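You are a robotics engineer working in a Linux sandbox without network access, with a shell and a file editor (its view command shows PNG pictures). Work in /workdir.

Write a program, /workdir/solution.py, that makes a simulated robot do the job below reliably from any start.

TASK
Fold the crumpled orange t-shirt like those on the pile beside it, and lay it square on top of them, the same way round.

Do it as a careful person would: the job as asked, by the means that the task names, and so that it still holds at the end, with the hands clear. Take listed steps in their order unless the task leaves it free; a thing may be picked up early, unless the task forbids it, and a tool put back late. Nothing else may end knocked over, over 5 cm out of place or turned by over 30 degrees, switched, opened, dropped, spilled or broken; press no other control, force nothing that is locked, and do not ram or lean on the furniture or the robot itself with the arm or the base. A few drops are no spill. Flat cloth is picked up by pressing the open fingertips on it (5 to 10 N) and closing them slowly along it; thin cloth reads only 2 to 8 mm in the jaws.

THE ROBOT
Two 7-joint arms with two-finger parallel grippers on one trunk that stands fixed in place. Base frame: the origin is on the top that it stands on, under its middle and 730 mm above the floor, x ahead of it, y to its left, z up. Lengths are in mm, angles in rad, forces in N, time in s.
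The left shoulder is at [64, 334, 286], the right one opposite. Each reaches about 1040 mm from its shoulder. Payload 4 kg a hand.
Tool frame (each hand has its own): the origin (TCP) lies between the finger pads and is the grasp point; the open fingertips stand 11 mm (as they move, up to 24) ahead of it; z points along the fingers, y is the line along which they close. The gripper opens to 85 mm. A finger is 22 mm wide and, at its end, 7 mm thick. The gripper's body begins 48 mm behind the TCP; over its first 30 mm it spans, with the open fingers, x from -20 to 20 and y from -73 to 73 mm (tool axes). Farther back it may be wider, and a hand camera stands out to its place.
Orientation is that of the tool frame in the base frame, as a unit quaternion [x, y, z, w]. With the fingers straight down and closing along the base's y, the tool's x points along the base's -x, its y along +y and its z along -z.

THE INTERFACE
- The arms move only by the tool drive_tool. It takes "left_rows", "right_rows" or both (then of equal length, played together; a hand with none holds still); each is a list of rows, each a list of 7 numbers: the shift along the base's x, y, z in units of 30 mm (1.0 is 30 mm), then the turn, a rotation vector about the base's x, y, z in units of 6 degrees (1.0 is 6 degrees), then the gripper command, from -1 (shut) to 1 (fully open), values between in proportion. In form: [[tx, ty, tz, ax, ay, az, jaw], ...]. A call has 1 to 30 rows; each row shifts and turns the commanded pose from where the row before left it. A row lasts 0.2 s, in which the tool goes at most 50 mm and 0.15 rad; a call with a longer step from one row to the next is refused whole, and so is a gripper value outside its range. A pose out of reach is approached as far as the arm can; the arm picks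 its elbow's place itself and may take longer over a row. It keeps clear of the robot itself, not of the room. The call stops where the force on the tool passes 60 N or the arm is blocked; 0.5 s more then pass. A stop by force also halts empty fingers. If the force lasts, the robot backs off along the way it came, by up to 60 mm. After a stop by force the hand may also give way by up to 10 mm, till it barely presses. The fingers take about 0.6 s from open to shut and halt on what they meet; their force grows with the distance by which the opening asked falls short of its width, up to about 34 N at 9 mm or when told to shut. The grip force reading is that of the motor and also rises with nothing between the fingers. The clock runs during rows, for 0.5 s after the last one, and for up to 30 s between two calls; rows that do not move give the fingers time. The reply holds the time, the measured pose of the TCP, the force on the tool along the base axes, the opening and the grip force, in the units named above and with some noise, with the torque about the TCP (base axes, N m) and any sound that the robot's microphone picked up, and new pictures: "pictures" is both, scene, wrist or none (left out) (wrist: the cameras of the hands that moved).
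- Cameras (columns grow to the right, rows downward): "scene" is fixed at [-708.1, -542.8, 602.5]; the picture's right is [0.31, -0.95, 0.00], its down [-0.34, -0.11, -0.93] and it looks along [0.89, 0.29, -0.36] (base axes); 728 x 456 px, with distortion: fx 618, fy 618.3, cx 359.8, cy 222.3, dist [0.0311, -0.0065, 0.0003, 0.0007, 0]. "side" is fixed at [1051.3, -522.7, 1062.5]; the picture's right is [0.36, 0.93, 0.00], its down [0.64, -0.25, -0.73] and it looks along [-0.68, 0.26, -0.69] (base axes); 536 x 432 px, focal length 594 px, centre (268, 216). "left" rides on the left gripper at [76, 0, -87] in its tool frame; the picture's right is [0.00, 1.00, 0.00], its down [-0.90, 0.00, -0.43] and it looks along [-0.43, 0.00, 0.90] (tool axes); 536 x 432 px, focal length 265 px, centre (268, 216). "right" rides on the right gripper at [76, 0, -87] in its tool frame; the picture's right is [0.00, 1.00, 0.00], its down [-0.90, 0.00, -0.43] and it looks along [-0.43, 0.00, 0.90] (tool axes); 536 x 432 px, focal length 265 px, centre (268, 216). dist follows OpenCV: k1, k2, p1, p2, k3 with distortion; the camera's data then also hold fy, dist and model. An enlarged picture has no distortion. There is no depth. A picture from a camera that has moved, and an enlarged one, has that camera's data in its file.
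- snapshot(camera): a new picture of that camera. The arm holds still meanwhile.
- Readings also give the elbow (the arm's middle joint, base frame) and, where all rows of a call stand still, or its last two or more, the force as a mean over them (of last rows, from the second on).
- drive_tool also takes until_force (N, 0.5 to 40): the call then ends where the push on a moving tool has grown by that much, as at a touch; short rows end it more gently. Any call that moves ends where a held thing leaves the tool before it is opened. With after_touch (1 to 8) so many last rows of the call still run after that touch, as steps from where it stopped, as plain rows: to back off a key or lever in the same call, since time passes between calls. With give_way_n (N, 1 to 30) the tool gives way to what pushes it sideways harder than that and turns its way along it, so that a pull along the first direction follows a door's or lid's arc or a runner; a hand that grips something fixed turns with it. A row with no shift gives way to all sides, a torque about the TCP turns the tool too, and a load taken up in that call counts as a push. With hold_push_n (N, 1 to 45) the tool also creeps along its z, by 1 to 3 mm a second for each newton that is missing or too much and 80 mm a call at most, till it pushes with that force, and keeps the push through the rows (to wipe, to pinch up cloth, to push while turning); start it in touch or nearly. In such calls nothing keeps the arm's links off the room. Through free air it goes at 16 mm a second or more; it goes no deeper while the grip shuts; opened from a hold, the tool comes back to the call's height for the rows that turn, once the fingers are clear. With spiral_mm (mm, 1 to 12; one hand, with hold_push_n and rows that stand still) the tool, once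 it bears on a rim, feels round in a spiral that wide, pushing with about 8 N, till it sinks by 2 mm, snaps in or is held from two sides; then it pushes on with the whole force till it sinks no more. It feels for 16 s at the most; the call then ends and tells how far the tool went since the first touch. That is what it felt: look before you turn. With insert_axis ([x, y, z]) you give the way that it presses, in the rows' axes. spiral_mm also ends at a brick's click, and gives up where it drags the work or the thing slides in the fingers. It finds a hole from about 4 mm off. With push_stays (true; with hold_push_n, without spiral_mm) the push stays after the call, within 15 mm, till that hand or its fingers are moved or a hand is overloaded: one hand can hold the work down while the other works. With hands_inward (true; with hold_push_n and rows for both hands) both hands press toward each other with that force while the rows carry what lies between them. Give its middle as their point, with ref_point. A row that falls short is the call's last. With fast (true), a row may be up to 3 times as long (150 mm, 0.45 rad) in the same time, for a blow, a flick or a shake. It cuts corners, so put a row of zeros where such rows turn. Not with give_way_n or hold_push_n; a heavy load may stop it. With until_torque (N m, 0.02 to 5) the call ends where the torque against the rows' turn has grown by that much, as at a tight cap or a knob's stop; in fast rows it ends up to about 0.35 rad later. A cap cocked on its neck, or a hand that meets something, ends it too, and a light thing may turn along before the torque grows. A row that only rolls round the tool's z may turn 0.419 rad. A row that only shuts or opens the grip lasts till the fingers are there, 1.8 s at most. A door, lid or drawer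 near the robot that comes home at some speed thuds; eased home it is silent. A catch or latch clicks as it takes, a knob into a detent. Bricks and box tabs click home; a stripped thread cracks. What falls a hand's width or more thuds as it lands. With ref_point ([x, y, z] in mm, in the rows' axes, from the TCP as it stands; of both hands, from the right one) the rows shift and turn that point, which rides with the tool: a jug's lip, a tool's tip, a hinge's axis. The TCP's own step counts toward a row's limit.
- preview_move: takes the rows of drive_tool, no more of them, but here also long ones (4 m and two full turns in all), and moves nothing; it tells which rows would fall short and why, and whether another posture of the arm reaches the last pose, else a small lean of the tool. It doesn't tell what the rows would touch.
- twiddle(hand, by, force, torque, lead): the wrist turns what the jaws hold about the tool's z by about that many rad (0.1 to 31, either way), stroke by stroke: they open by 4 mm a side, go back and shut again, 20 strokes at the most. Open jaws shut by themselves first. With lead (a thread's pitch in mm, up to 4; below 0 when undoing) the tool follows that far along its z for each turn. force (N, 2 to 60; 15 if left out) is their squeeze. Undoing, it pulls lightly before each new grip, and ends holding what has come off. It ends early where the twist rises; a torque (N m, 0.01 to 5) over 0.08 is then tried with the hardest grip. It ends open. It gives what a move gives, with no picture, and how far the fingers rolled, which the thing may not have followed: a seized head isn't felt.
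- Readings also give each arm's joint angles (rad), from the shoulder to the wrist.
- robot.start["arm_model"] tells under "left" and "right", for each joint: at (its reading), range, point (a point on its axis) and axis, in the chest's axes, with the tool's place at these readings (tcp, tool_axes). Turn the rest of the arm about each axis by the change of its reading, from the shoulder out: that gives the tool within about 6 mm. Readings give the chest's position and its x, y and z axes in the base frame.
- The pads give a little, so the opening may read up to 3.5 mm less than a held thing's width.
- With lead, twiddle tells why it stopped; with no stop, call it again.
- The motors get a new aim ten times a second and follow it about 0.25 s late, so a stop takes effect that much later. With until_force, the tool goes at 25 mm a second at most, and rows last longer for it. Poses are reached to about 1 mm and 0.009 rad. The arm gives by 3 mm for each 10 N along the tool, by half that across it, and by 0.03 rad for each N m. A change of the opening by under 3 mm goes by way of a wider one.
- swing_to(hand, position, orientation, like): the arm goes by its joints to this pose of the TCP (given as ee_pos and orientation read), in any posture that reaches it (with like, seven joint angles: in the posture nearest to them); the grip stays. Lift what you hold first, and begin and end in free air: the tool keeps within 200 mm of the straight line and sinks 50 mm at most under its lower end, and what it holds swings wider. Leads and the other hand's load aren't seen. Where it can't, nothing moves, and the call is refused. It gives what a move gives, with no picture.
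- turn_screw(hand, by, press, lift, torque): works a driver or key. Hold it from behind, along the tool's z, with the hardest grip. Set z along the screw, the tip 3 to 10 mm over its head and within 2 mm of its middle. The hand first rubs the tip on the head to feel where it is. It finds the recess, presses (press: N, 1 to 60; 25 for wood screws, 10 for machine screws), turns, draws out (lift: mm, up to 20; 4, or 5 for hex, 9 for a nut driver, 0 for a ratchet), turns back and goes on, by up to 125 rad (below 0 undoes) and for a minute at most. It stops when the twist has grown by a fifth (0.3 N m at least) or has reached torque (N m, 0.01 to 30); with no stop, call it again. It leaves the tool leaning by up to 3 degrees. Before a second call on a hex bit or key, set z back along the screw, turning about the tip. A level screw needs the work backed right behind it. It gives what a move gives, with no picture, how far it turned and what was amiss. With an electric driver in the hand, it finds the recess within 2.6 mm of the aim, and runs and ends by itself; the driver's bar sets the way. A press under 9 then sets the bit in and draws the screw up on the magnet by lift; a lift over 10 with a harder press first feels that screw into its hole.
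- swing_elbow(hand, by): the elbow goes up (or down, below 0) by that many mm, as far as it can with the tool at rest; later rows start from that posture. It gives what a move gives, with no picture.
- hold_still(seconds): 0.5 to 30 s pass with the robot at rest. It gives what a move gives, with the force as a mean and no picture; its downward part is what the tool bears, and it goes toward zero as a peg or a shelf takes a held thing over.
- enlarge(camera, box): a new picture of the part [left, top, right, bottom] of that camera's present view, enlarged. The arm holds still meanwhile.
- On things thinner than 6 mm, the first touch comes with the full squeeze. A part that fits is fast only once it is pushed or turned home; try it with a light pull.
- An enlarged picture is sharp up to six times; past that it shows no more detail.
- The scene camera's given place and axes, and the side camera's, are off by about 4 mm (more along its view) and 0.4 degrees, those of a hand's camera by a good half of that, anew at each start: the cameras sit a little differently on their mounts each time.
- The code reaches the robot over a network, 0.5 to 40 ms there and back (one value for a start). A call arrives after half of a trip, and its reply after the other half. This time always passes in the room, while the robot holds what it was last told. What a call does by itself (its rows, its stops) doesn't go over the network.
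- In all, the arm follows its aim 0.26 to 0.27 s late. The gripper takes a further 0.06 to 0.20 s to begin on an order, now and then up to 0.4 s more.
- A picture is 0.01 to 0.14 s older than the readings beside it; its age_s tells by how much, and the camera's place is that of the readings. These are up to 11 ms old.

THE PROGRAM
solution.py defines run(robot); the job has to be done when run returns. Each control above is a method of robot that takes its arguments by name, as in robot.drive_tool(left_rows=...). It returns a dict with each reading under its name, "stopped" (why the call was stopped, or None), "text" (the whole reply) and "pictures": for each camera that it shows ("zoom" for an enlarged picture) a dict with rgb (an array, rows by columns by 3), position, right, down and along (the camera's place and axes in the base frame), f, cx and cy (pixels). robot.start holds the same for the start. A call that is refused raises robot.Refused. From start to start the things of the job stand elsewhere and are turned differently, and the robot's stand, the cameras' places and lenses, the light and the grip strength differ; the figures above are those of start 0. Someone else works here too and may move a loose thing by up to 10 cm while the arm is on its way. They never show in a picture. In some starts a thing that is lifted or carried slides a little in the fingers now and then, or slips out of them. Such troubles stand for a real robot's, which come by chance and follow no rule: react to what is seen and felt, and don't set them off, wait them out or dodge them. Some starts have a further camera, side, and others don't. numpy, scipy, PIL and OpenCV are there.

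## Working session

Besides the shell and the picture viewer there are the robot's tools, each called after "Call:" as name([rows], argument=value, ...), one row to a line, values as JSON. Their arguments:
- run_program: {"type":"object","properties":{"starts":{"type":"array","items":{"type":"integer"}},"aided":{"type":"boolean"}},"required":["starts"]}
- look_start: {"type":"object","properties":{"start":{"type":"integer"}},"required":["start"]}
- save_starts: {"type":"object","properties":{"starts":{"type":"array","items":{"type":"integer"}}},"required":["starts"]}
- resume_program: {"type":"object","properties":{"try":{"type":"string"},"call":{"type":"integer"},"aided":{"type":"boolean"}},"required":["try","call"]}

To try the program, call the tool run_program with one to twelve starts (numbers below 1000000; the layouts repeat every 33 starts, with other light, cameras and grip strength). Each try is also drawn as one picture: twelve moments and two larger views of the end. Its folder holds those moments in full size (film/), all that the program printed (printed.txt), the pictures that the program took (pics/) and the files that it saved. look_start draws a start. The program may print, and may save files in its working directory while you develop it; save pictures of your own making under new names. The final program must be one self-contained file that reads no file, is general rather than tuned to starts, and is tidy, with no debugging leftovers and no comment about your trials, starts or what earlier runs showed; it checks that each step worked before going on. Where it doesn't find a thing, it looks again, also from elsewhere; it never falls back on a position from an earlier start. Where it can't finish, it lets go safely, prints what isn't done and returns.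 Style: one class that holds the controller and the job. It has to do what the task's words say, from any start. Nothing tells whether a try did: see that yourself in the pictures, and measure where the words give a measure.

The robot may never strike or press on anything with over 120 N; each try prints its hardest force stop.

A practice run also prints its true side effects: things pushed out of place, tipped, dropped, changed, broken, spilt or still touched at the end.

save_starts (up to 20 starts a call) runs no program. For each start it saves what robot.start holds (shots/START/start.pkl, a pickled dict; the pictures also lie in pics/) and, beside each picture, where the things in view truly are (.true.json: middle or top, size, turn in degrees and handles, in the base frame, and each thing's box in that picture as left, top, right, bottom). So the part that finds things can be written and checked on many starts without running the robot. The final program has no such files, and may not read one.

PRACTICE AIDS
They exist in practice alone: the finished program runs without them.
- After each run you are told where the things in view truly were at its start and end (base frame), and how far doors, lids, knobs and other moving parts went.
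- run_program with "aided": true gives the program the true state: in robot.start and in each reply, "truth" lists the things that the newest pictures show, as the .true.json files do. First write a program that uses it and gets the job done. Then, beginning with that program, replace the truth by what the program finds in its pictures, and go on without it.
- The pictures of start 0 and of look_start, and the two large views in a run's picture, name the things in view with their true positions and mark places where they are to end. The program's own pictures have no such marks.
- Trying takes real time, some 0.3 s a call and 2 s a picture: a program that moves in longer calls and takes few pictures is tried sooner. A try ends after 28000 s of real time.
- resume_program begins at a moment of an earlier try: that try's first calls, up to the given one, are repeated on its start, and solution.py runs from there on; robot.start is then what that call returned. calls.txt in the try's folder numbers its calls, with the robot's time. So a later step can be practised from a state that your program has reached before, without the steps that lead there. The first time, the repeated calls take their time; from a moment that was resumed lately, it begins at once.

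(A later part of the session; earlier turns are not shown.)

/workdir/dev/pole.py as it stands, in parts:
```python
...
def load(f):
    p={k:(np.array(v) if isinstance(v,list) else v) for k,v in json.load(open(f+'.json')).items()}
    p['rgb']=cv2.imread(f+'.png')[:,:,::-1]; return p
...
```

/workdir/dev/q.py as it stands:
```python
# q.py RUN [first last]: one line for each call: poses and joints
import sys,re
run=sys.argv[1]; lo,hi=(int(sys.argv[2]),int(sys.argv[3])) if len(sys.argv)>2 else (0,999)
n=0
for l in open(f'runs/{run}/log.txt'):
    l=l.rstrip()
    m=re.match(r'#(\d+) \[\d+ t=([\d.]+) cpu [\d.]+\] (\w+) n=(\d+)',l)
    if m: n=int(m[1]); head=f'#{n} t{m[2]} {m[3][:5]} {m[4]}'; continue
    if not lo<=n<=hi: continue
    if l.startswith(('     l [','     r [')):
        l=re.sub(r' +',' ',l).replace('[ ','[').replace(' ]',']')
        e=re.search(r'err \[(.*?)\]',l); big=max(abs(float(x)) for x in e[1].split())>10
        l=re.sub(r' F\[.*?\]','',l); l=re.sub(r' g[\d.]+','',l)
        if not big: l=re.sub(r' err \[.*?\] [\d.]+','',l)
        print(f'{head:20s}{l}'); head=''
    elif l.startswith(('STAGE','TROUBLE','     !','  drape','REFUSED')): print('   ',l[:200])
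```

```bash
cd /workdir && python3 dev/q.py 015_start27 8 30; echo; python3 dev/q.py 015_start24 8 22; grep -h "^plans" runs/015_start{0,17,24,27}/log.txt | sed 's/np.float64//g; s/array//g; s/  */ /g' | cut -c1-400
```

```text
#8 t31.0 drive 5     l [202. -178. 380.] [-1.3 0.12 -0.43] w85.1 q[0.78 0.26 -0.68 1.48 0.24 1.02 -0.18] E56
                     r [505. -443. 400.] [-0.25 0.1 -0.03] w85.3 q[0.06 0.28 0.45 1.25 -0.13 1.53 0.12] E30
#9 t34.1 swing 0     l [203. -179. 380.] [-1.3 0.12 -0.43] w85.1 q[1.23 0.2 -0.08 1.49 0.03 1. -0.02] E10
                     r [505. -443. 400.] [-0.25 0.1 -0.03] w85.3 q[0.06 0.28 0.45 1.25 -0.13 1.53 0.12] E30
    STAGE pick_up [0.0]
#10 t40.9 drive 13   l [507. 444. 400.] [0.26 0.1 0.02] w85.1 q[0.16 0.3 0.62 1.25 -0.19 1.55 0.16] E46
                     r [336. -341. 92.] [2.59 -0.01 0.01] w85.3 q[-0.52 0.41 -0.6 2.33 0.45 0.52 2.15] E81
#11 t44.0 swing 0    l [506. 444. 400.] [0.25 0.09 0.02] w85.1 q[-0.23 0.28 0.03 1.23 -0.01 1.53 0.01] E2
                     r [336. -342. 92.] [2.59 -0.01 0.01] w85.3 q[-0.52 0.41 -0.6 2.33 0.45 0.52 2.15] E81
#12 t47.2 drive 13   l [506. 444. 400.] [0.25 0.09 0.02] w85.1 q[-0.23 0.28 0.03 1.23 -0.01 1.53 0.01] E2
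                     r [339. -340. 26.] [2.59 -0. 0.01] w4.5 q[-0.28 0.58 -0.31 2.39 0.7 0.25 1.93] E59
#13 t48.5 drive 4    l [506. 444. 400.] [0.25 0.09 0.02] w85.1 q[-0.23 0.28 0.03 1.23 -0.01 1.53 0.01] E2
                     r [336. -342. 76.] [2.59 -0. 0.01] w4.1 q[-0.49 0.45 -0.56 2.35 0.53 0.46 2.08] E85
    STAGE spread ['right']
#14 t51.5 drive 10   l [506. 444. 400.] [0.25 0.09 0.02] w85.1 q[-0.23 0.28 0.03 1.23 -0.01 1.53 0.01] E2
                     r [396. -292. 616.] [1.8 0.39 0.04] w4.1 q[-0.61 -0.06 -0.6 0.95 -0.08 1.85 1.77] E14
#15 t54.5 drive 11   l [506. 444. 400.] [0.25 0.09 0.02] err [204.8 616. 120.1] 80.6 w85.1 q[-0.23 0.28 0.03 1.23 -0.01 1.53 0.01] E2
                     r [96. -112. 324.] [1.81 0.01 -0.] err [16.2 -10.2 14.5] 0.5 w4.1 q[-0.46 -0.74 -0.83 1.96 -0.52 1.71 1.5] E341
#16 t57.8 drive 10   l [302. -171. 281.] [-1.12 0.2 -0.4] w85.1 q[0.81 0.36 -0.42 1.65 0.26 0.73 -0.21] E51
                     r [80. -102. 310.] [1.81 0.01 -0.] w4.1 q[-0.44 -0.78 -0.86 1.99 -0.56 1.7 1.48] E352
#17 t60.4 drive 5    l [384. -261. 91.] [-0.55 0.01 -0.] w85.1 q[1.02 1.08 -0.17 0.77 0.16 1.29 -0.59] E26
                     r [80. -102. 310.] [1.81 0.01 -0.] w4.1 q[-0.44 -0.78 -0.86 1.99 -0.56 1.7 1.48] E356
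#18 t63.5 drive 13   l [384. -264. 26.] [-0.54 0.01 -0.01] w2.5 q[1.02 1.16 -0.16 0.82 0.16 1.17 -0.61] E30
                     r [80. -102. 310.] [1.81 0.01 -0.] w4.1 q[-0.44 -0.78 -0.86 1.99 -0.56 1.7 1.48] E356
#19 t64.9 drive 4    l [383. -262. 76.] [-0.55 0. -0.] w2.5 q[1.02 1.1 -0.16 0.78 0.15 1.27 -0.59] E26
                     r [80. -102. 310.] [1.81 0.01 -0.] w4.1 q[-0.44 -0.78 -0.86 1.99 -0.56 1.7 1.48] E356
      drape ['left', 'right'] least margin 0.0 at (np.int64(30), np.int64(55)) lean 0.91
#20 t75.6 drive 13   l [575. 296. 400.] [-0.14 0.08 -0.09] w2.5 q[-0.5 0.88 -1.74 0.97 1.01 1.93 -0.53] E222
                     r [98. 351. 398.] [-0.1 0.02 0.88] err [-2.2 -13.2 -1.8] 3.5 w4.1 q[1.61 0.34 0.16 1.51 -0.26 0.43 -1.39] E7
         ! right hand out of reach, approached as far as the arm can: row 13 (row 13: the arm would meet the other arm; short by 14.0 mm and 0.07 rad)
#21 t76.6 drive 11   l [570. 255. 359.] [-0.14 0.09 -0.07] err [38.6 263.8 261.3] 10.9 w2.5 q[-0.48 0.84 -1.58 1.14 0.91 1.75 -0.61] E224
                     r [93. 321. 368.] [-0.1 0. 0.73] err [37.2 260.3 269.8] 25.2 w4.1 q[1.62 0.34 0.19 1.5 -0.23 0.58 -1.43] E14
         ! right hand out of reach, approached as far as the arm can: row 2 (row 2: the arm would meet the other arm; short by 14.0 mm and 0.052 rad)
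    TROUBLE an arm fell short of its aim
#24 t77.7 hold_ 0    l [570. 255. 359.] [-0.14 0.09 -0.07] err [38.6 264. 261.4] 11.0 w2.5 q[-0.49 0.84 -1.59 1.14 0.91 1.75 -0.61] E226
                     r [93. 322. 368.] [-0.1 0. 0.73] err [37.1 260.6 269.6] 25.1 w4.1 q[1.62 0.35 0.19 1.5 -0.23 0.59 -1.43] E12
    STAGE spread ['right']
#25 t80.2 drive 12   l [561. 292. 416.] [-0.08 0.08 -0.05] err [55.6 -152.1 16.3] 19.2 w40.6 q[-0.49 0.82 -1.69 0.97 0.97 1.95 -0.59] E207
                     r [93. 321. 368.] [-0.1 0. 0.73] err [-302.9 614.4 -247.3] 122.9 w4.1 q[1.62 0.35 0.19 1.5 -0.23 0.58 -1.43] E12
         ! left hand out of reach, approached as far as the arm can: row 7 (row 7: the arm would meet the other arm; short by 65.0 mm and 0.122 rad)
#26 t84.6 drive 11   l [561. 292. 416.] [-0.08 0.08 -0.05] err [55.2 -151.4 16.1] 19.2 w40.6 q[-0.49 0.82 -1.69 0.97 0.97 1.95 -0.59] E211
                     r [391. -277. 608.] [1.35 0.3 0.05] err [-5.1 15.9 -6.7] 26.8 w3.7 q[0.68 -0.02 0.51 0.92 0.01 1.94 1.19] E7
    TROUBLE an arm fell short of its aim
#29 t85.8 hold_ 0    l [561. 292. 416.] [-0.08 0.08 -0.05] err [55.2 -151.4 16.2] 19.2 w40.6 q[-0.49 0.82 -1.69 0.97 0.97 1.95 -0.59] E211
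                     r [391. -277. 608.] [1.35 0.3 0.05] err [-5.1 15.9 -6.7] 26.8 w3.7 q[0.68 -0.02 0.51 0.92 0.01 1.94 1.19] E7
    STAGE spread ['right']
#30 t87.1 drive 4    l [561. 292. 416.] [-0.08 0.08 -0.05] w40.6 q[-0.49 0.82 -1.69 0.97 0.97 1.95 -0.59] E211
                     r [396. -294. 616.] [1.81 0.39 0.04] w3.7 q[0.7 -0.09 0.49 0.98 0.08 1.85 1.64] E24

#8 t34.3 drive 13    l [506. 442. 400.] [0.24 0.1 0.03] w85.3 q[0.02 0.28 0.38 1.25 -0.11 1.53 0.1] E24
                     r [241. -186. 94.] [2.65 -0.29 0.15] w85.3 q[-0.15 0.48 -0.65 2.32 0.03 0.62 2.16] E100
#9 t37.5 drive 13    l [506. 443. 400.] [0.24 0.1 0.03] w85.3 q[0.02 0.28 0.38 1.25 -0.11 1.53 0.1] E24
                     r [244. -184. 27.] [2.65 -0.28 0.16] w4.6 q[-0.04 0.68 -0.51 2.37 0.16 0.36 2.09] E103
#10 t38.8 drive 4    l [506. 443. 400.] [0.24 0.1 0.03] w85.3 q[0.02 0.28 0.38 1.25 -0.11 1.53 0.1] E24
                     r [243. -185. 78.] [2.65 -0.29 0.15] w3.3 q[-0.12 0.53 -0.62 2.33 0.07 0.56 2.13] E101
    STAGE spread ['right']
#11 t42.2 drive 11   l [506. 443. 400.] [0.24 0.1 0.03] w85.3 q[0.02 0.28 0.38 1.25 -0.11 1.53 0.1] E23
                     r [174. -23. 614.] [4.11 0.14 0.38] w3.3 q[0.19 -0.12 -0.76 0.98 -0.19 1.85 3.06] E44
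#12 t46.4 drive 16   l [506. 443. 400.] [0.24 0.1 0.03] err [349.4 430.8 120.4] 89.0 w85.3 q[0.02 0.28 0.38 1.25 -0.11 1.53 0.1] E23
                     r [220. -324. 321.] [3.46 0.11 -0.24] err [-23.9 64.3 11.4] 51.8 w3.3 q[0.36 -0.39 -0.11 2.13 0.23 1.42 2.96] E26
#13 t50.1 drive 16   l [155. 11. 282.] [-1.28 0.14 -0.43] w85.3 q[0.8 -0.21 -0.39 2.21 -0.17 0.69 0.2] E41
                     r [243. -388. 311.] [2.59 -0. -0.01] w3.3 q[0.18 -0.31 0.33 2.08 0.11 1.35 2.7] E62
#14 t51.6 drive 4    l [175. -15. 94.] [-1.57 0.01 0.] w85.3 q[1.01 0.49 -0.32 2.08 0.27 0.62 0.05] E54
                     r [243. -389. 311.] [2.59 0. -0.01] w3.3 q[0.18 -0.31 0.33 2.08 0.11 1.35 2.7] E63
#15 t54.7 drive 13   l [180. -14. 27.] [-1.56 0.01 -0.] w5.5 q[1.08 0.64 -0.22 2.13 0.36 0.4 -0.03] E45
                     r [243. -388. 311.] [2.59 0. -0.01] w3.3 q[0.18 -0.31 0.33 2.08 0.11 1.35 2.7] E63
#16 t56.1 drive 4    l [178. -13. 77.] [-1.57 0. 0.] w2.8 q[1.01 0.52 -0.31 2.09 0.3 0.57 0.04] E52
                     r [243. -388. 311.] [2.59 -0. -0.01] w3.3 q[0.18 -0.31 0.33 2.08 0.11 1.35 2.7] E62
      drape ['left', 'right'] least margin -9.0 at (np.int64(27), np.int64(35)) lean 0.78
#17 t65.3 drive 18   l [558. 307. 395.] [-3.23 -0.12 0.58] w2.4 q[0.15 0.7 -0.52 0.81 0.82 2.06 2.86] E59
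                     r [75. 329. 395.] [-0.01 0.25 0.62] err [-9. -41.1 -4.7] 10.1 w3.3 q[1.3 0.5 -0.67 1.24 0.82 1.04 -2.1] E83
         ! right hand out of reach, approached as far as the arm can: row 17 (row 17: the arm would meet the other arm; short by 23.0 mm and 0.105 rad)
    TROUBLE an arm fell short of its aim
#20 t66.4 hold_ 0    l [558. 307. 395.] [-3.23 -0.12 0.58] w2.4 q[0.14 0.7 -0.52 0.82 0.82 2.06 2.86] E61
                     r [76. 328. 395.] [-0.01 0.25 0.62] err [-8.6 -41.5 -4.8] 10.3 w3.3 q[1.3 0.5 -0.67 1.24 0.81 1.04 -2.1] E82
    STAGE spread ['right']
#21 t68.2 drive 20   l [559. 306. 396.] [-3.24 -0.11 0.58] err [53. -137.3 -3.8] 159.5 w40.4 q[0.15 0.7 -0.52 0.81 0.83 2.06 2.87] E59
                     r [76. 328. 395.] [-0.01 0.25 0.62] err [-98.5 353. -220.] 124.6 w3.3 q[1.3 0.5 -0.67 1.24 0.81 1.04 -2.1] E83
         ! left hand out of reach, approached as far as the arm can: row 4 (row 4: the arm would meet the other arm; short by 29.0 mm and 0.0 rad)
#22 t69.0 drive 20   l [559. 306. 396.] [-3.24 -0.11 0.58] err [52.9 -137.3 -3.6] 159.5 w40.4 q[0.15 0.69 -0.52 0.81 0.83 2.06 2.87] E59
                     r [75. 328. 395.] [-0.01 0.25 0.62] err [-98.6 353.1 -220.] 124.6 w3.3 q[1.3 0.5 -0.67 1.24 0.81 1.04 -2.1] E83
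         ! left hand out of reach, approached as far as the arm can: row 1 (row 1: the arm would meet the other arm; short by 7.0 mm and 0.122 rad)
    TROUBLE an arm fell short of its aim
plans 3.2 {('left', 'right'): ((7649.2739607642325), ([ 228. , -188. , -2.36])), ('right', 'left'): ((17946.160883602257), ([ 213. , -173. , -2.28]))} {'right': ((34119.54600311394), ([ 299. , -235. , -2.22]), ([236. , 154. , 2.16])), 'left': ((47792.972439340614), ([ 357. , -262. , 2.38]), ([252. , 10. , 2.46]))}
plans 3.3 {('left', 'right'): ((5717.476337731967), ([209. , -17. , 2.96])), ('right', 'left'): ((11584.365555370028), ([240. , 84. , 0.46]))} {'right': ((15830.294725892436), ([ 399. , -297. , 2.6]), ([318. , 10. , 2.26])), 'left': ((13577.77061307935), ([240. , -37. , 1.46]), ([256. , 88. , 1.5]))}
plans 3.1 {('left', 'right'): ((34227.54040205365), ([ 209. , -157. , -2.32])), ('right', 'left'): ((33702.276874361574), ([ 209. , -161. , -2.3]))} {'right': ((70978.23375688592), ([174. , -25. , -1.38]), ([228. , 154. , 2.14])), 'left': ((111692.33395561192), ([113. , 68. , 1.24]), ([ 213. , -130. , 0.58]))}
plans 2.5 {('left', 'right'): ((3685.162989520206), ([ 248. , -208. , -2.48])), ('right', 'left'): ((16967.179331827385), ([ 213. , -173. , -2.28]))} {'right': ((23475.14529991077), ([ 396. , -293. , 2.6]), ([240. , 146. , 2.12])), 'left': ((24153.097742580336), ([361. , 204. , -2.42]), ([ 302. , -270. , -3.2]))}
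```

```bash
cd /workdir && python3 dev/q.py 015_start19 7 48; head -c 1500 runs/015_start19/calls.txt; ls runs/015_start19 runs/015_start19/film | head -40
```

```text
#7 t23.9 drive 3     l [508. 444. 402.] [0.24 0.09 0.03] w86.0 q[0.07 0.29 0.47 1.23 -0.14 1.55 0.13] E34
                     r [634. -176. 329.] [0.27 0.43 0.12] w85.0 q[0.43 0.38 0.26 1.43 -0.15 0.91 0.13] E21
#8 t27.1 drive 6     l [508. 444. 402.] [0.24 0.09 0.03] w86.0 q[0.07 0.29 0.46 1.23 -0.14 1.55 0.13] E34
                     r [377. -432. 377.] [-0.3 0.42 -0.13] w85.0 q[0.24 -0.31 0.37 1.96 0.21 1.03 -0.23] E71
    STAGE pick_up [0.0]
#9 t35.4 drive 12    l [508. 444. 402.] [0.24 0.09 0.03] w86.0 q[0.07 0.29 0.46 1.23 -0.14 1.54 0.13] E33
                     r [580. -522. 92.] [2.4 0. -0.] w85.0 q[-0.6 0.84 -0.45 1.39 0.4 1. 2.46] E84
#10 t38.6 drive 13   l [508. 444. 402.] [0.24 0.09 0.03] w86.0 q[0.07 0.29 0.46 1.23 -0.14 1.54 0.13] E33
                     r [581. -522. 26.] [2.4 0. -0.01] w4.3 q[-0.58 0.94 -0.41 1.43 0.45 0.87 2.42] E80
#11 t40.7 drive 4    l [508. 444. 402.] [0.24 0.09 0.03] w86.0 q[0.07 0.29 0.46 1.23 -0.14 1.55 0.13] E33
                     r [580. -521. 76.] [2.4 -0. -0.] w4.3 q[-0.6 0.86 -0.45 1.4 0.42 0.97 2.45] E84
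    STAGE spread ['right']
#12 t43.6 drive 11   l [508. 444. 402.] [0.24 0.09 0.03] w86.0 q[0.07 0.29 0.46 1.23 -0.14 1.54 0.13] E33
                     r [466. -156. 615.] [2.21 0.4 0.16] w4.3 q[-0.02 0.2 -0.69 0.73 0.24 1.82 1.69] E41
#13 t47.4 drive 20   l [513. 350. 366.] [-0.17 0.15 0.21] err [165.3 418.2 86.2] 52.3 w85.1 q[0.33 0.23 0.3 1.44 0.15 1.34 0.1] E16
                     r [100. -107. 311.] [2.21 -0. -0.] w4.3 q[0.02 -0.38 -0.91 1.99 -0.3 1.4 1.36] E163
         ! stops so far: 1
         ! stopped in row 17 (left hand): the arm was blocked (hand on something outside); the commanded pose is now the measured one
    TROUBLE stopped in row 17 (left hand): the arm was blocked (hand on something outside); the commanded pose is now the measured one
#16 t48.4 hold_ 0    l [513. 351. 366.] [-0.19 0.15 0.22] err [165.3 419. 85.8] 51.8 w85.1 q[0.33 0.23 0.3 1.44 0.16 1.34 0.11] E15
                     r [100. -106. 311.] [2.21 -0. -0.] w4.3 q[0.02 -0.38 -0.91 1.99 -0.3 1.4 1.36] E163
         ! stops so far: 1
    STAGE spread ['right']
#17 t50.8 drive 9    l [513. 351. 366.] [-0.19 0.15 0.21] w85.1 q[0.33 0.23 0.3 1.44 0.16 1.34 0.11] E15
                     r [465. -159. 614.] [2.21 0.4 0.17] w4.3 q[-0. 0.18 -0.6 0.75 0.18 1.8 1.72] E33
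         ! stops so far: 1
#18 t54.4 drive 19   l [507. 360. 364.] [-0.36 0.18 0.42] err [158.9 428.1 84.] 52.2 w85.4 q[0.42 0.23 0.24 1.52 0.4 1.32 0.09] E12
                     r [98. -107. 308.] [2.21 0.01 0.] w4.3 q[0.06 -0.38 -0.9 2. -0.29 1.39 1.34] E159
         ! stops so far: 2
         ! stopped in row 16 (left hand): the arm was blocked (hand on something outside); the commanded pose is now the measured one
    TROUBLE stopped in row 16 (left hand): the arm was blocked (hand on something outside); the commanded pose is now the measured one
#21 t55.4 hold_ 0    l [505. 354. 359.] [-0.39 0.17 0.42] err [157.2 421.9 79.] 51.6 w86.2 q[0.43 0.23 0.24 1.52 0.4 1.32 0.1] E13
                     r [98. -106. 308.] [2.21 0.01 0.] w4.3 q[0.06 -0.37 -0.9 2. -0.29 1.39 1.34] E159
         ! stops so far: 2
    STAGE spread ['right']
#22 t57.9 drive 9    l [505. 354. 359.] [-0.38 0.17 0.42] w86.2 q[0.43 0.23 0.24 1.52 0.4 1.32 0.09] E13
                     r [466. -158. 616.] [2.2 0.4 0.16] w4.3 q[0.01 0.19 -0.61 0.73 0.2 1.82 1.7] E37
         ! stops so far: 2
#23 t63.0 drive 19   l [349. -65. 279.] [-0.94 0.26 -0.36] w85.2 q[0.78 0.19 -0.18 1.85 0.06 0.67 -0.05] E17
                     r [101. -104. 313.] [2.2 0. -0.] w4.3 q[0.1 -0.35 -0.89 1.98 -0.27 1.39 1.3] E145
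         ! stops so far: 2
#24 t65.8 drive 7    l [423. -80. 94.] [0.38 -0. -0.01] w85.2 q[0.92 0.77 0.14 1.44 -0.13 0.95 -1.12] E18
                     r [101. -104. 313.] [2.2 0. -0.] w4.3 q[0.1 -0.35 -0.89 1.98 -0.27 1.39 1.3] E145
         ! stops so far: 2
#25 t69.0 drive 13   l [424. -83. 27.] [0.39 -0. -0.01] w3.0 q[0.92 0.87 0.13 1.47 -0.15 0.8 -1.12] E18
                     r [100. -104. 313.] [2.2 0. -0.] w4.3 q[0.1 -0.35 -0.89 1.98 -0.27 1.39 1.3] E145
         ! stops so far: 2
#26 t70.3 drive 4    l [422. -81. 76.] [0.38 -0. -0.01] w3.0 q[0.92 0.79 0.14 1.46 -0.13 0.9 -1.12] E18
                     r [101. -104. 313.] [2.2 0. -0.] w4.3 q[0.1 -0.35 -0.89 1.98 -0.27 1.39 1.3] E145
         ! stops so far: 2
      drape ['left', 'right'] least margin 23.0 at (np.int64(32), np.int64(54)) lean 0.12
#27 t73.7 drive 11   l [601. 241. 402.] [0.1 0.05 0.02] w3.0 q[0.24 0.57 0.15 0.78 -0.05 1.75 -0.22] E10
                     r [123. 193. 400.] [0.09 0.02 0.05] w4.3 q[-1.22 -0.76 -1.68 0.88 -0.86 1.94 -0.85] E167
         ! stops so far: 2
#28 t77.7 drive 15   l [620. -68. 155.] [0.1 0.11 0.04] w24.1 q[0.71 1.01 0.15 0.71 -0.03 1.36 -0.72] E11
                     r [154. -110. 158.] [0.1 -0.01 -0.02] w24.4 q[-0.85 -0.58 -1.47 2.31 -0.67 1.03 -0.11] E234
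         ! stops so far: 2
#29 t80.7 drive 8    l [210. 141. 380.] [-0.9 0.27 -0.35] w85.4 q[0.83 -0.51 -0.02 2.06 -0.04 1.15 0.06] E8
                     r [507. -446. 399.] [-0.25 0.1 -0.02] w24.4 q[-2.7 -0.54 -1.75 1.21 -0.6 1.7 0.54] E168
         ! stops so far: 2
#30 t87.7 swing 0    l [210. 141. 380.] [-0.9 0.27 -0.35] w85.4 q[0.83 -0.51 -0.02 2.06 -0.04 1.16 0.06] E6
                     r [505. -444. 399.] [-0.25 0.1 -0.03] w24.4 q[-0.26 0.27 -0.02 1.24 0. 1.52 -0.] E5
         ! stops so far: 2
    STAGE halve [array([312.86,  44.97,   2.39]), np.True_, 0.0]
#31 t91.7 drive 9    l [369. 189. 91.] [-0.75 -0.01 0.] w85.4 q[0.62 0.44 0.26 2.16 -0.21 0.58 0.54] E26
                     r [176. -21. 91.] [-0.75 -0. 0.] w85.3 q[1.01 0.43 -0.25 2.18 0.2 0.55 -2.16] E41
         ! stops so far: 2
#32 t94.9 drive 13   l [368. 185. 26.] [-0.75 -0. -0.] w2.9 q[0.55 0.6 0.16 2.21 -0.28 0.35 0.6] E22
                     r [178. -15. 26.] [-0.75 0. 0.01] w5.3 q[1.1 0.6 -0.14 2.23 0.26 0.31 -2.22] E32
         ! stops so far: 2
#33 t96.2 drive 4    l [365. 187. 76.] [-0.76 -0.01 -0.] w2.9 q[0.6 0.47 0.23 2.18 -0.22 0.52 0.55] E26
                     r [176. -16. 77.] [-0.75 0. 0.01] w4.8 q[1.05 0.47 -0.21 2.19 0.2 0.49 -2.16] E36
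         ! stops so far: 2
      drape ['left', 'right'] least margin 41.0 at (np.int64(33), np.int64(0)) lean 0.2
#34 t99.1 drive 11   l [417. 34. 457.] [-0.51 0.02 -0.02] w2.9 q[0.86 0.37 0.32 0.92 -0.13 1.83 -0.09] E20
                     r [283. -207. 461.] [-0.5 0. 0.01] w4.8 q[0.7 -0.14 0.16 1.49 0.02 1.78 -1.03] E16
         ! stops so far: 2
#35 t102.5 drive 14  l [639. -88. 189.] [-0.51 0.15 -0.12] w2.9 q[0.71 0.96 0.29 0.74 -0.27 1.28 -0.] E24
                     r [508. -328. 190.] [-0.5 0. 0.01] w4.8 q[0.26 0.46 0.39 1.7 -0.2 1.03 -0.31] E43
         ! stops so far: 2
#36 t105.4 drive 12  l [471. 5. 34.] [-0.5 -0.01 -0.] w2.9 q[0.82 0.83 0.26 1.57 -0.29 0.79 0.06] E43
                     r [339. -235. 34.] [-0.5 -0. 0.] w4.8 q[0.47 0.54 0.2 2.35 -0.38 0.28 -0.43] E26
         ! stops so far: 2
#37 t108.1 drive 5   l [472. 7. 94.] [-0.5 -0.01 -0.] w24.4 q[0.83 0.74 0.28 1.53 -0.25 0.92 0.04] E44
                     r [339. -236. 94.] [-0.5 -0.01 0.] w23.7 q[0.6 0.37 0.35 2.3 -0.26 0.52 -0.54] E37
         ! stops so far: 2
#38 t111.1 drive 8   l [507. 446. 400.] [0.25 0.1 0.02] w24.4 q[0.17 0.31 0.64 1.25 -0.2 1.55 0.18] E49
                     r [303. -210. 382.] [0.46 0.4 0.19] w85.2 q[0.86 -0.45 0.2 2.03 0.19 1.13 -0.25] E77
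         ! stops so far: 2
#39 t114.3 swing 0   l [506. 444. 400.] [0.25 0.1 0.02] w24.4 q[-0.24 0.28 0.01 1.24 -0. 1.52 0.] E2
                     r [303. -210. 382.] [0.46 0.4 0.19] w85.2 q[0.86 -0.45 0.2 2.03 0.19 1.13 -0.25] E77
         ! stops so far: 2
    STAGE lay_on_pile [array([ 446.45, -129.8 ,    2.67]), 0.0]
#42 t116.2 drive 10  l [530. 365. 334.] [0.05 0.04 0.37] err [198.6 554.6 243.4] 36.5 w86.3 q[0.09 0.38 -0.11 1.37 0.41 1.44 -0.3] E20
                     r [371. -223. 305.] [0.15 0.26 0.14] err [-137.8 58.3 213.9] 39.4 w85.2 q[0.8 -0.16 0.45 2.04 0.04 0.96 -0.22] E39
         ! stops so far: 3
         ! stopped in row 5 (left hand): the arm was blocked (hand on something outside); the commanded pose is now the measured one
    TROUBLE stopped in row 5 (left hand): the arm was blocked (hand on something outside); the commanded pose is now the measured one
#45 t117.3 hold_ 0   l [528. 370. 334.] [0.02 0.02 0.44] err [197.3 559.6 243.1] 37.8 w85.1 q[0.13 0.4 -0.1 1.36 0.48 1.48 -0.31] E18
                     r [371. -222. 306.] [0.15 0.26 0.14] err [-138.2 58.8 214.6] 39.6 w85.2 q[0.8 -0.17 0.45 2.04 0.04 0.96 -0.22] E38
         ! stops so far: 3
#46 t118.5 drive 3   l [508. 440. 397.] [0.24 0.11 0.02] w84.6 q[-0.29 0.28 -0.06 1.25 0.01 1.51 -0.] E11
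                     r [319. -214. 380.] [0.41 0.42 0.18] w85.2 q[0.83 -0.43 0.21 2.03 0.2 1.1 -0.26] E69
         ! stops so far: 3
1 7.5 s swing_to
2 15.4 s swing_to
3 16.1 s drive_tool
4 17.8 s drive_tool
5 19.5 s drive_tool
6 21.9 s drive_tool
7 23.9 s drive_tool
8 27.1 s drive_tool
9 35.4 s drive_tool
10 38.6 s drive_tool
11 40.7 s drive_tool
12 43.6 s drive_tool
13 47.4 s drive_tool
14 47.4 s snapshot
15 47.4 s snapshot
16 48.4 s hold_still
17 50.8 s drive_tool
18 54.4 s drive_tool
19 54.4 s snapshot
20 54.4 s snapshot
21 55.4 s hold_still
22 57.9 s drive_tool
23 63.0 s drive_tool
24 65.8 s drive_tool
25 69.0 s drive_tool
26 70.3 s drive_tool
27 73.7 s drive_tool
28 77.7 s drive_tool
29 80.7 s drive_tool
30 87.7 s swing_to
31 91.7 s drive_tool
32 94.9 s drive_tool
33 96.2 s drive_tool
34 99.1 s drive_tool
35 102.5 s drive_tool
36 105.4 s drive_tool
37 108.1 s drive_tool
38 111.1 s drive_tool
39 114.3 s swing_to
40 114.3 s snapshot
41 114.3 s snapshot
42 116.2 s drive_tool
43 116.3 s snapshot
44 116.3 s snapshot
45 117.3 s hold_still
46 118.5 s drive_tool
47 118.6 s snapshot
48 118.6 s snapshot
runs/015_start19:
calls.txt
film
film.png
log.txt
pics
printed.txt
solution.py

runs/015_start19/film:
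00_0s.png
01_15s.png
02_27s.png
03_41s.png
04_47s.png
05_54s.png
06_69s.png
07_88s.png
08_102s.png
09_114s.png
10_116s.png
11_119s.png
```

View /workdir/runs/015_start19/film.png

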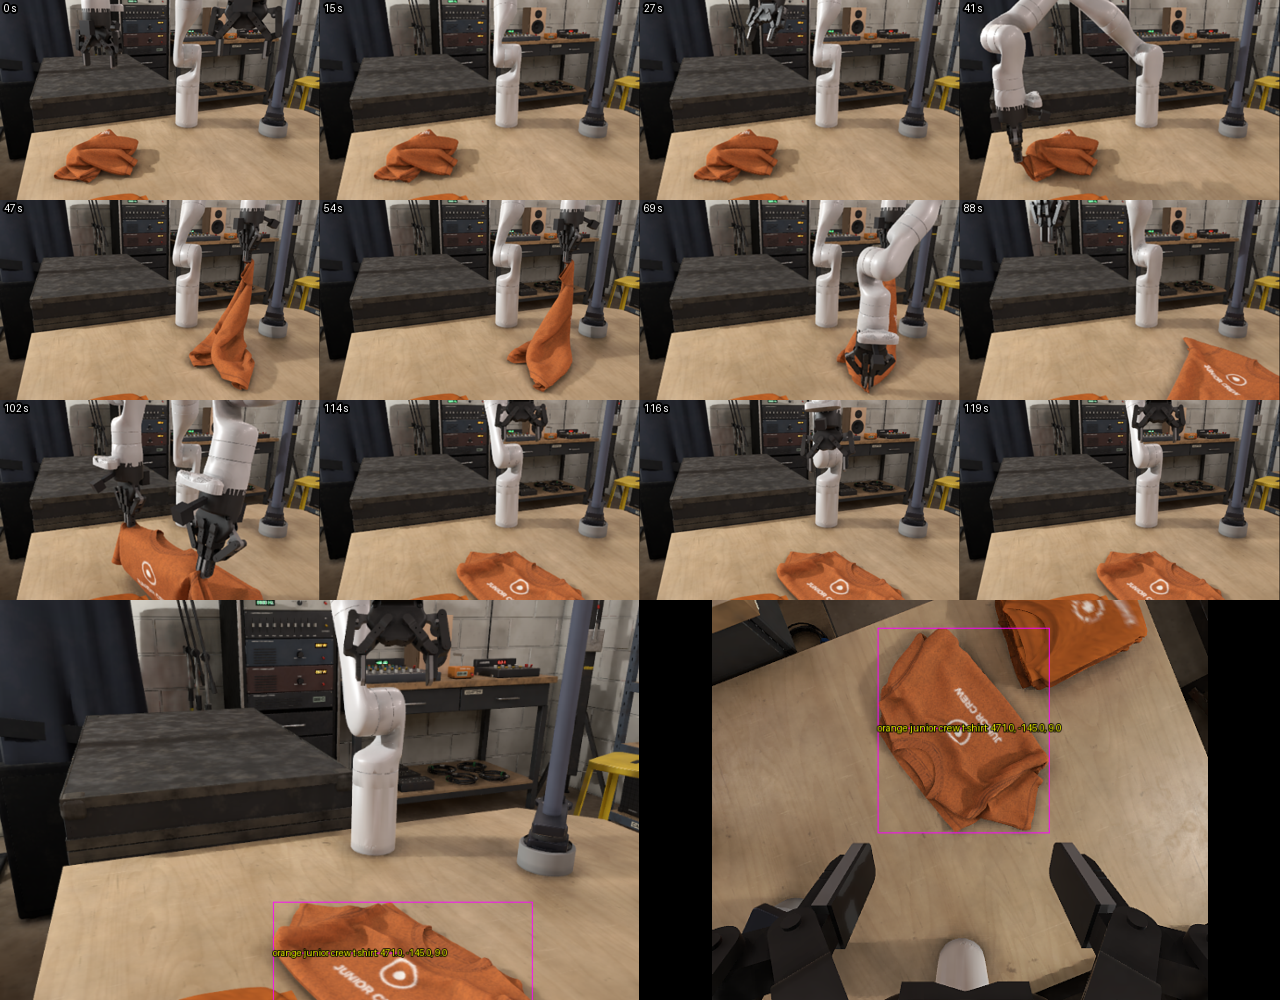

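```bash
cd /workdir && python3 - <<'E'
import json,glob,numpy as np,sys
sys.path.insert(0,'dev'); import mock
seen={}
for s in range(33):
    x,y,a=mock.LAY[s]; a=np.radians(a)
    for f in glob.glob(f'shots/{s}/pics/*.true.json'):
        j=json.load(open(f)); L=j if isinstance(j,list) else j.get('things',j.get('truth'))
        for t in L:
            if 'shirt' in t['name']: continue
            p=t.get('centre') or t.get('top'); q=mock.R2(a)@np.array(p[:2])+(x,y)
            seen.setdefault(t['name'],[]).append((s,q.round().tolist(),p[2],t.get('size'),t.get('foot_top_z')))
for k,v in seen.items(): print(k,len(v),v[0],v[-1])
E
python3 - <<'E'
import sys; sys.path.insert(0,'/workdir/dev')
import cv2,glob,numpy as np
fs=sorted(glob.glob('/workdir/runs/015_start19/pics/*'))
print([f.split('/')[-1] for f in fs if f.endswith('png')])
E
```

```text
['000_left.png', '000_right.png', '000_scene.png', '000_side.png', '005_left.png', '005_right.png', '006_left.png', '006_right.png', '007_left.png', '007_right.png', '008_left.png', '008_right.png', '010_left.png', '010_right.png', '011_left.png', '011_right.png', '013_left.png', '013_right.png', '019_left.png', '019_right.png', '021_scene.png', '022_side.png', '025_left.png', '025_right.png', '027_scene.png', '028_side.png', '031_left.png', '031_right.png', '033_left.png', '033_right.png', '037_left.png', '037_right.png', '040_left.png', '040_right.png', '043_left.png', '043_right.png', '047_left.png', '047_right.png', '053_left.png', '053_right.png', '056_scene.png', '057_side.png', '058_left.png', '058_right.png', '059_scene.png', '060_side.png', '062_left.png', '062_right.png', '063_scene.png', '064_side.png']
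```

```bash
cd /workdir && python3 - <<'E'
import cv2,numpy as np
d='runs/015_start19/pics/'
ims=[cv2.imread(d+f) for f in ('005_left.png','006_left.png','007_left.png','022_side.png','000_left.png','008_left.png')]
cv2.imwrite('dev/o.png',np.vstack([np.hstack(ims[:3]),np.hstack(ims[3:])]))
E
```

```text
(no output)
```

View /workdir/dev/o.png

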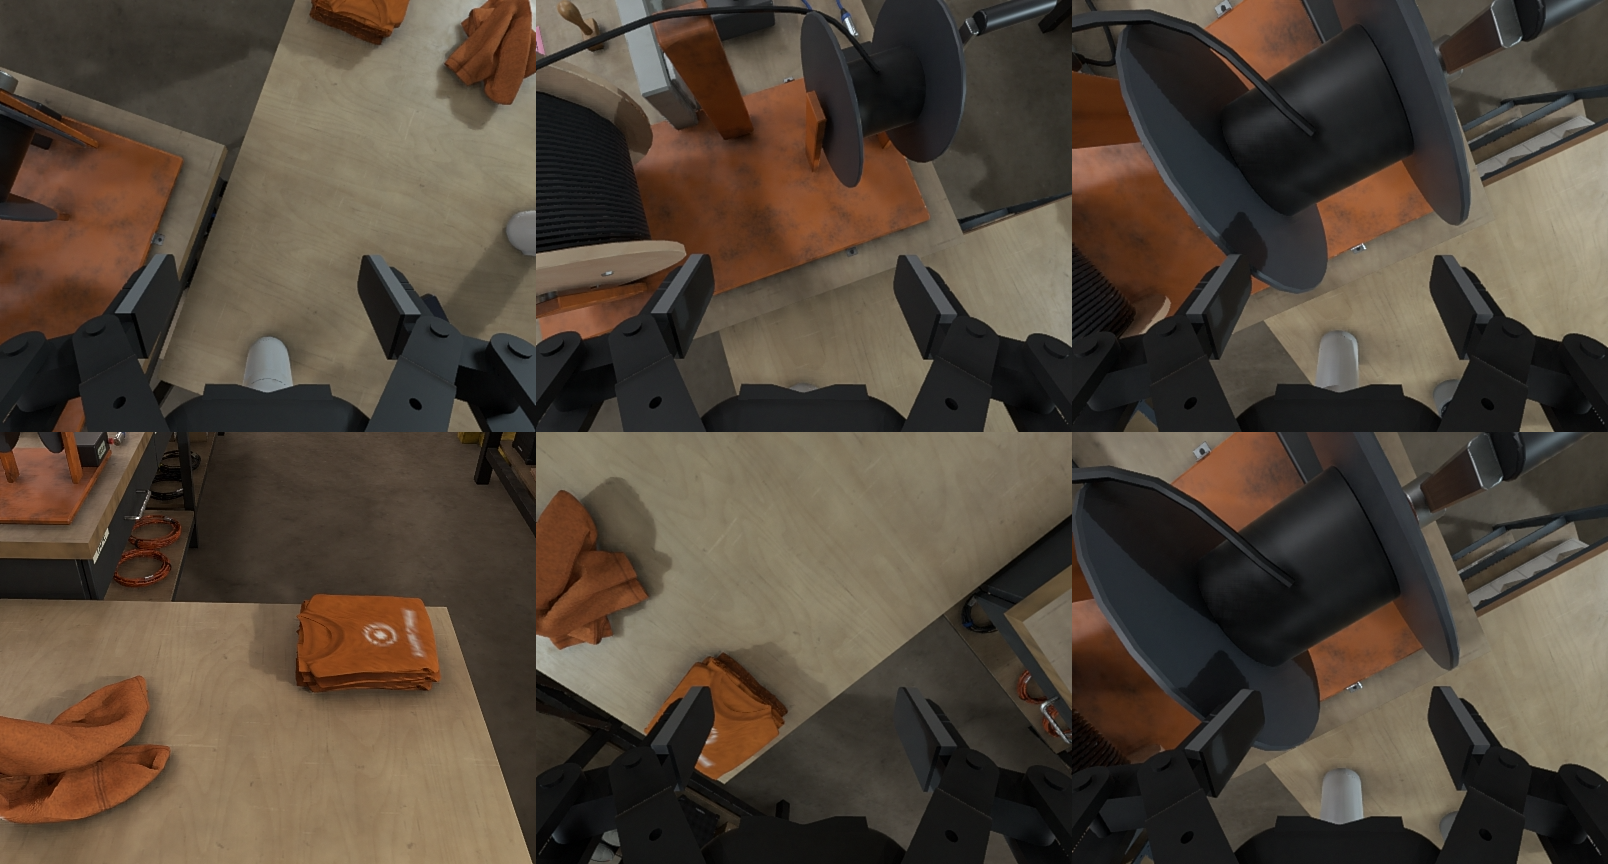

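```bash
cd /workdir && cat runs/015_start19/pics/006_left.json | head -c 600; python3 - <<'E'
import json,numpy as np,sys
sys.path.insert(0,'dev'); import mock
d='runs/015_start19/pics/'
def ray(f,u,v):
    j=json.load(open(d+f+'.json')); R=np.array([j['right'],j['down'],j['along']]); r=np.array([(u-j['cx'])/j['f'],(v-j['cy'])/j['f'],1])@R
    return np.array(j['position']),r/np.linalg.norm(r)
def tri(*o):
    A=0;b=0
    for f,u,v in o:
        p,r=ray(f,u,v); M=np.eye(3)-np.outer(r,r); A=A+M; b=b+M@p
    X=np.linalg.solve(A,b); q=mock.R2(np.radians(45))@X[:2]+(-703,-348); return q.round(),X[2].round()
print()
print('crank elbow',tri(('006_left',433,30),('007_left',433,25)))
print('cable on hub',tri(('006_left',340,72),('007_left',238,132)))
print('bench corner',tri(('006_left',426,232),('007_left',408,187),('005_left',226,147)))
print('plate corner',tri(('006_left',393,220),('005_left',184,157)))
print('flange R low',tri(('006_left',385,161),('007_left',385,224)))
print('flange L low',tri(('006_left',315,187),('007_left',228,292)))
E
```

```text
{"position": [342.8, 468.3, 611.3], "right": [0.4339, -0.901, 0.0014], "down": [-0.891, -0.4292, -0.1476], "along": [0.1335, 0.0627, -0.989], "f": 265.0, "cx": 268.0, "cy": 216.0, "age_s": 0.028}
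crank elbow (array([-555.,  384.]), np.float64(372.0))
cable on hub (array([-650.,  387.]), np.float64(347.0))
bench corner (array([-476.,  169.]), np.float64(55.0))
plate corner (array([-551.,  212.]), np.float64(129.0))
flange R low (array([-602.,  280.]), np.float64(303.0))
flange L low (array([-720.,  282.]), np.float64(325.0))
```

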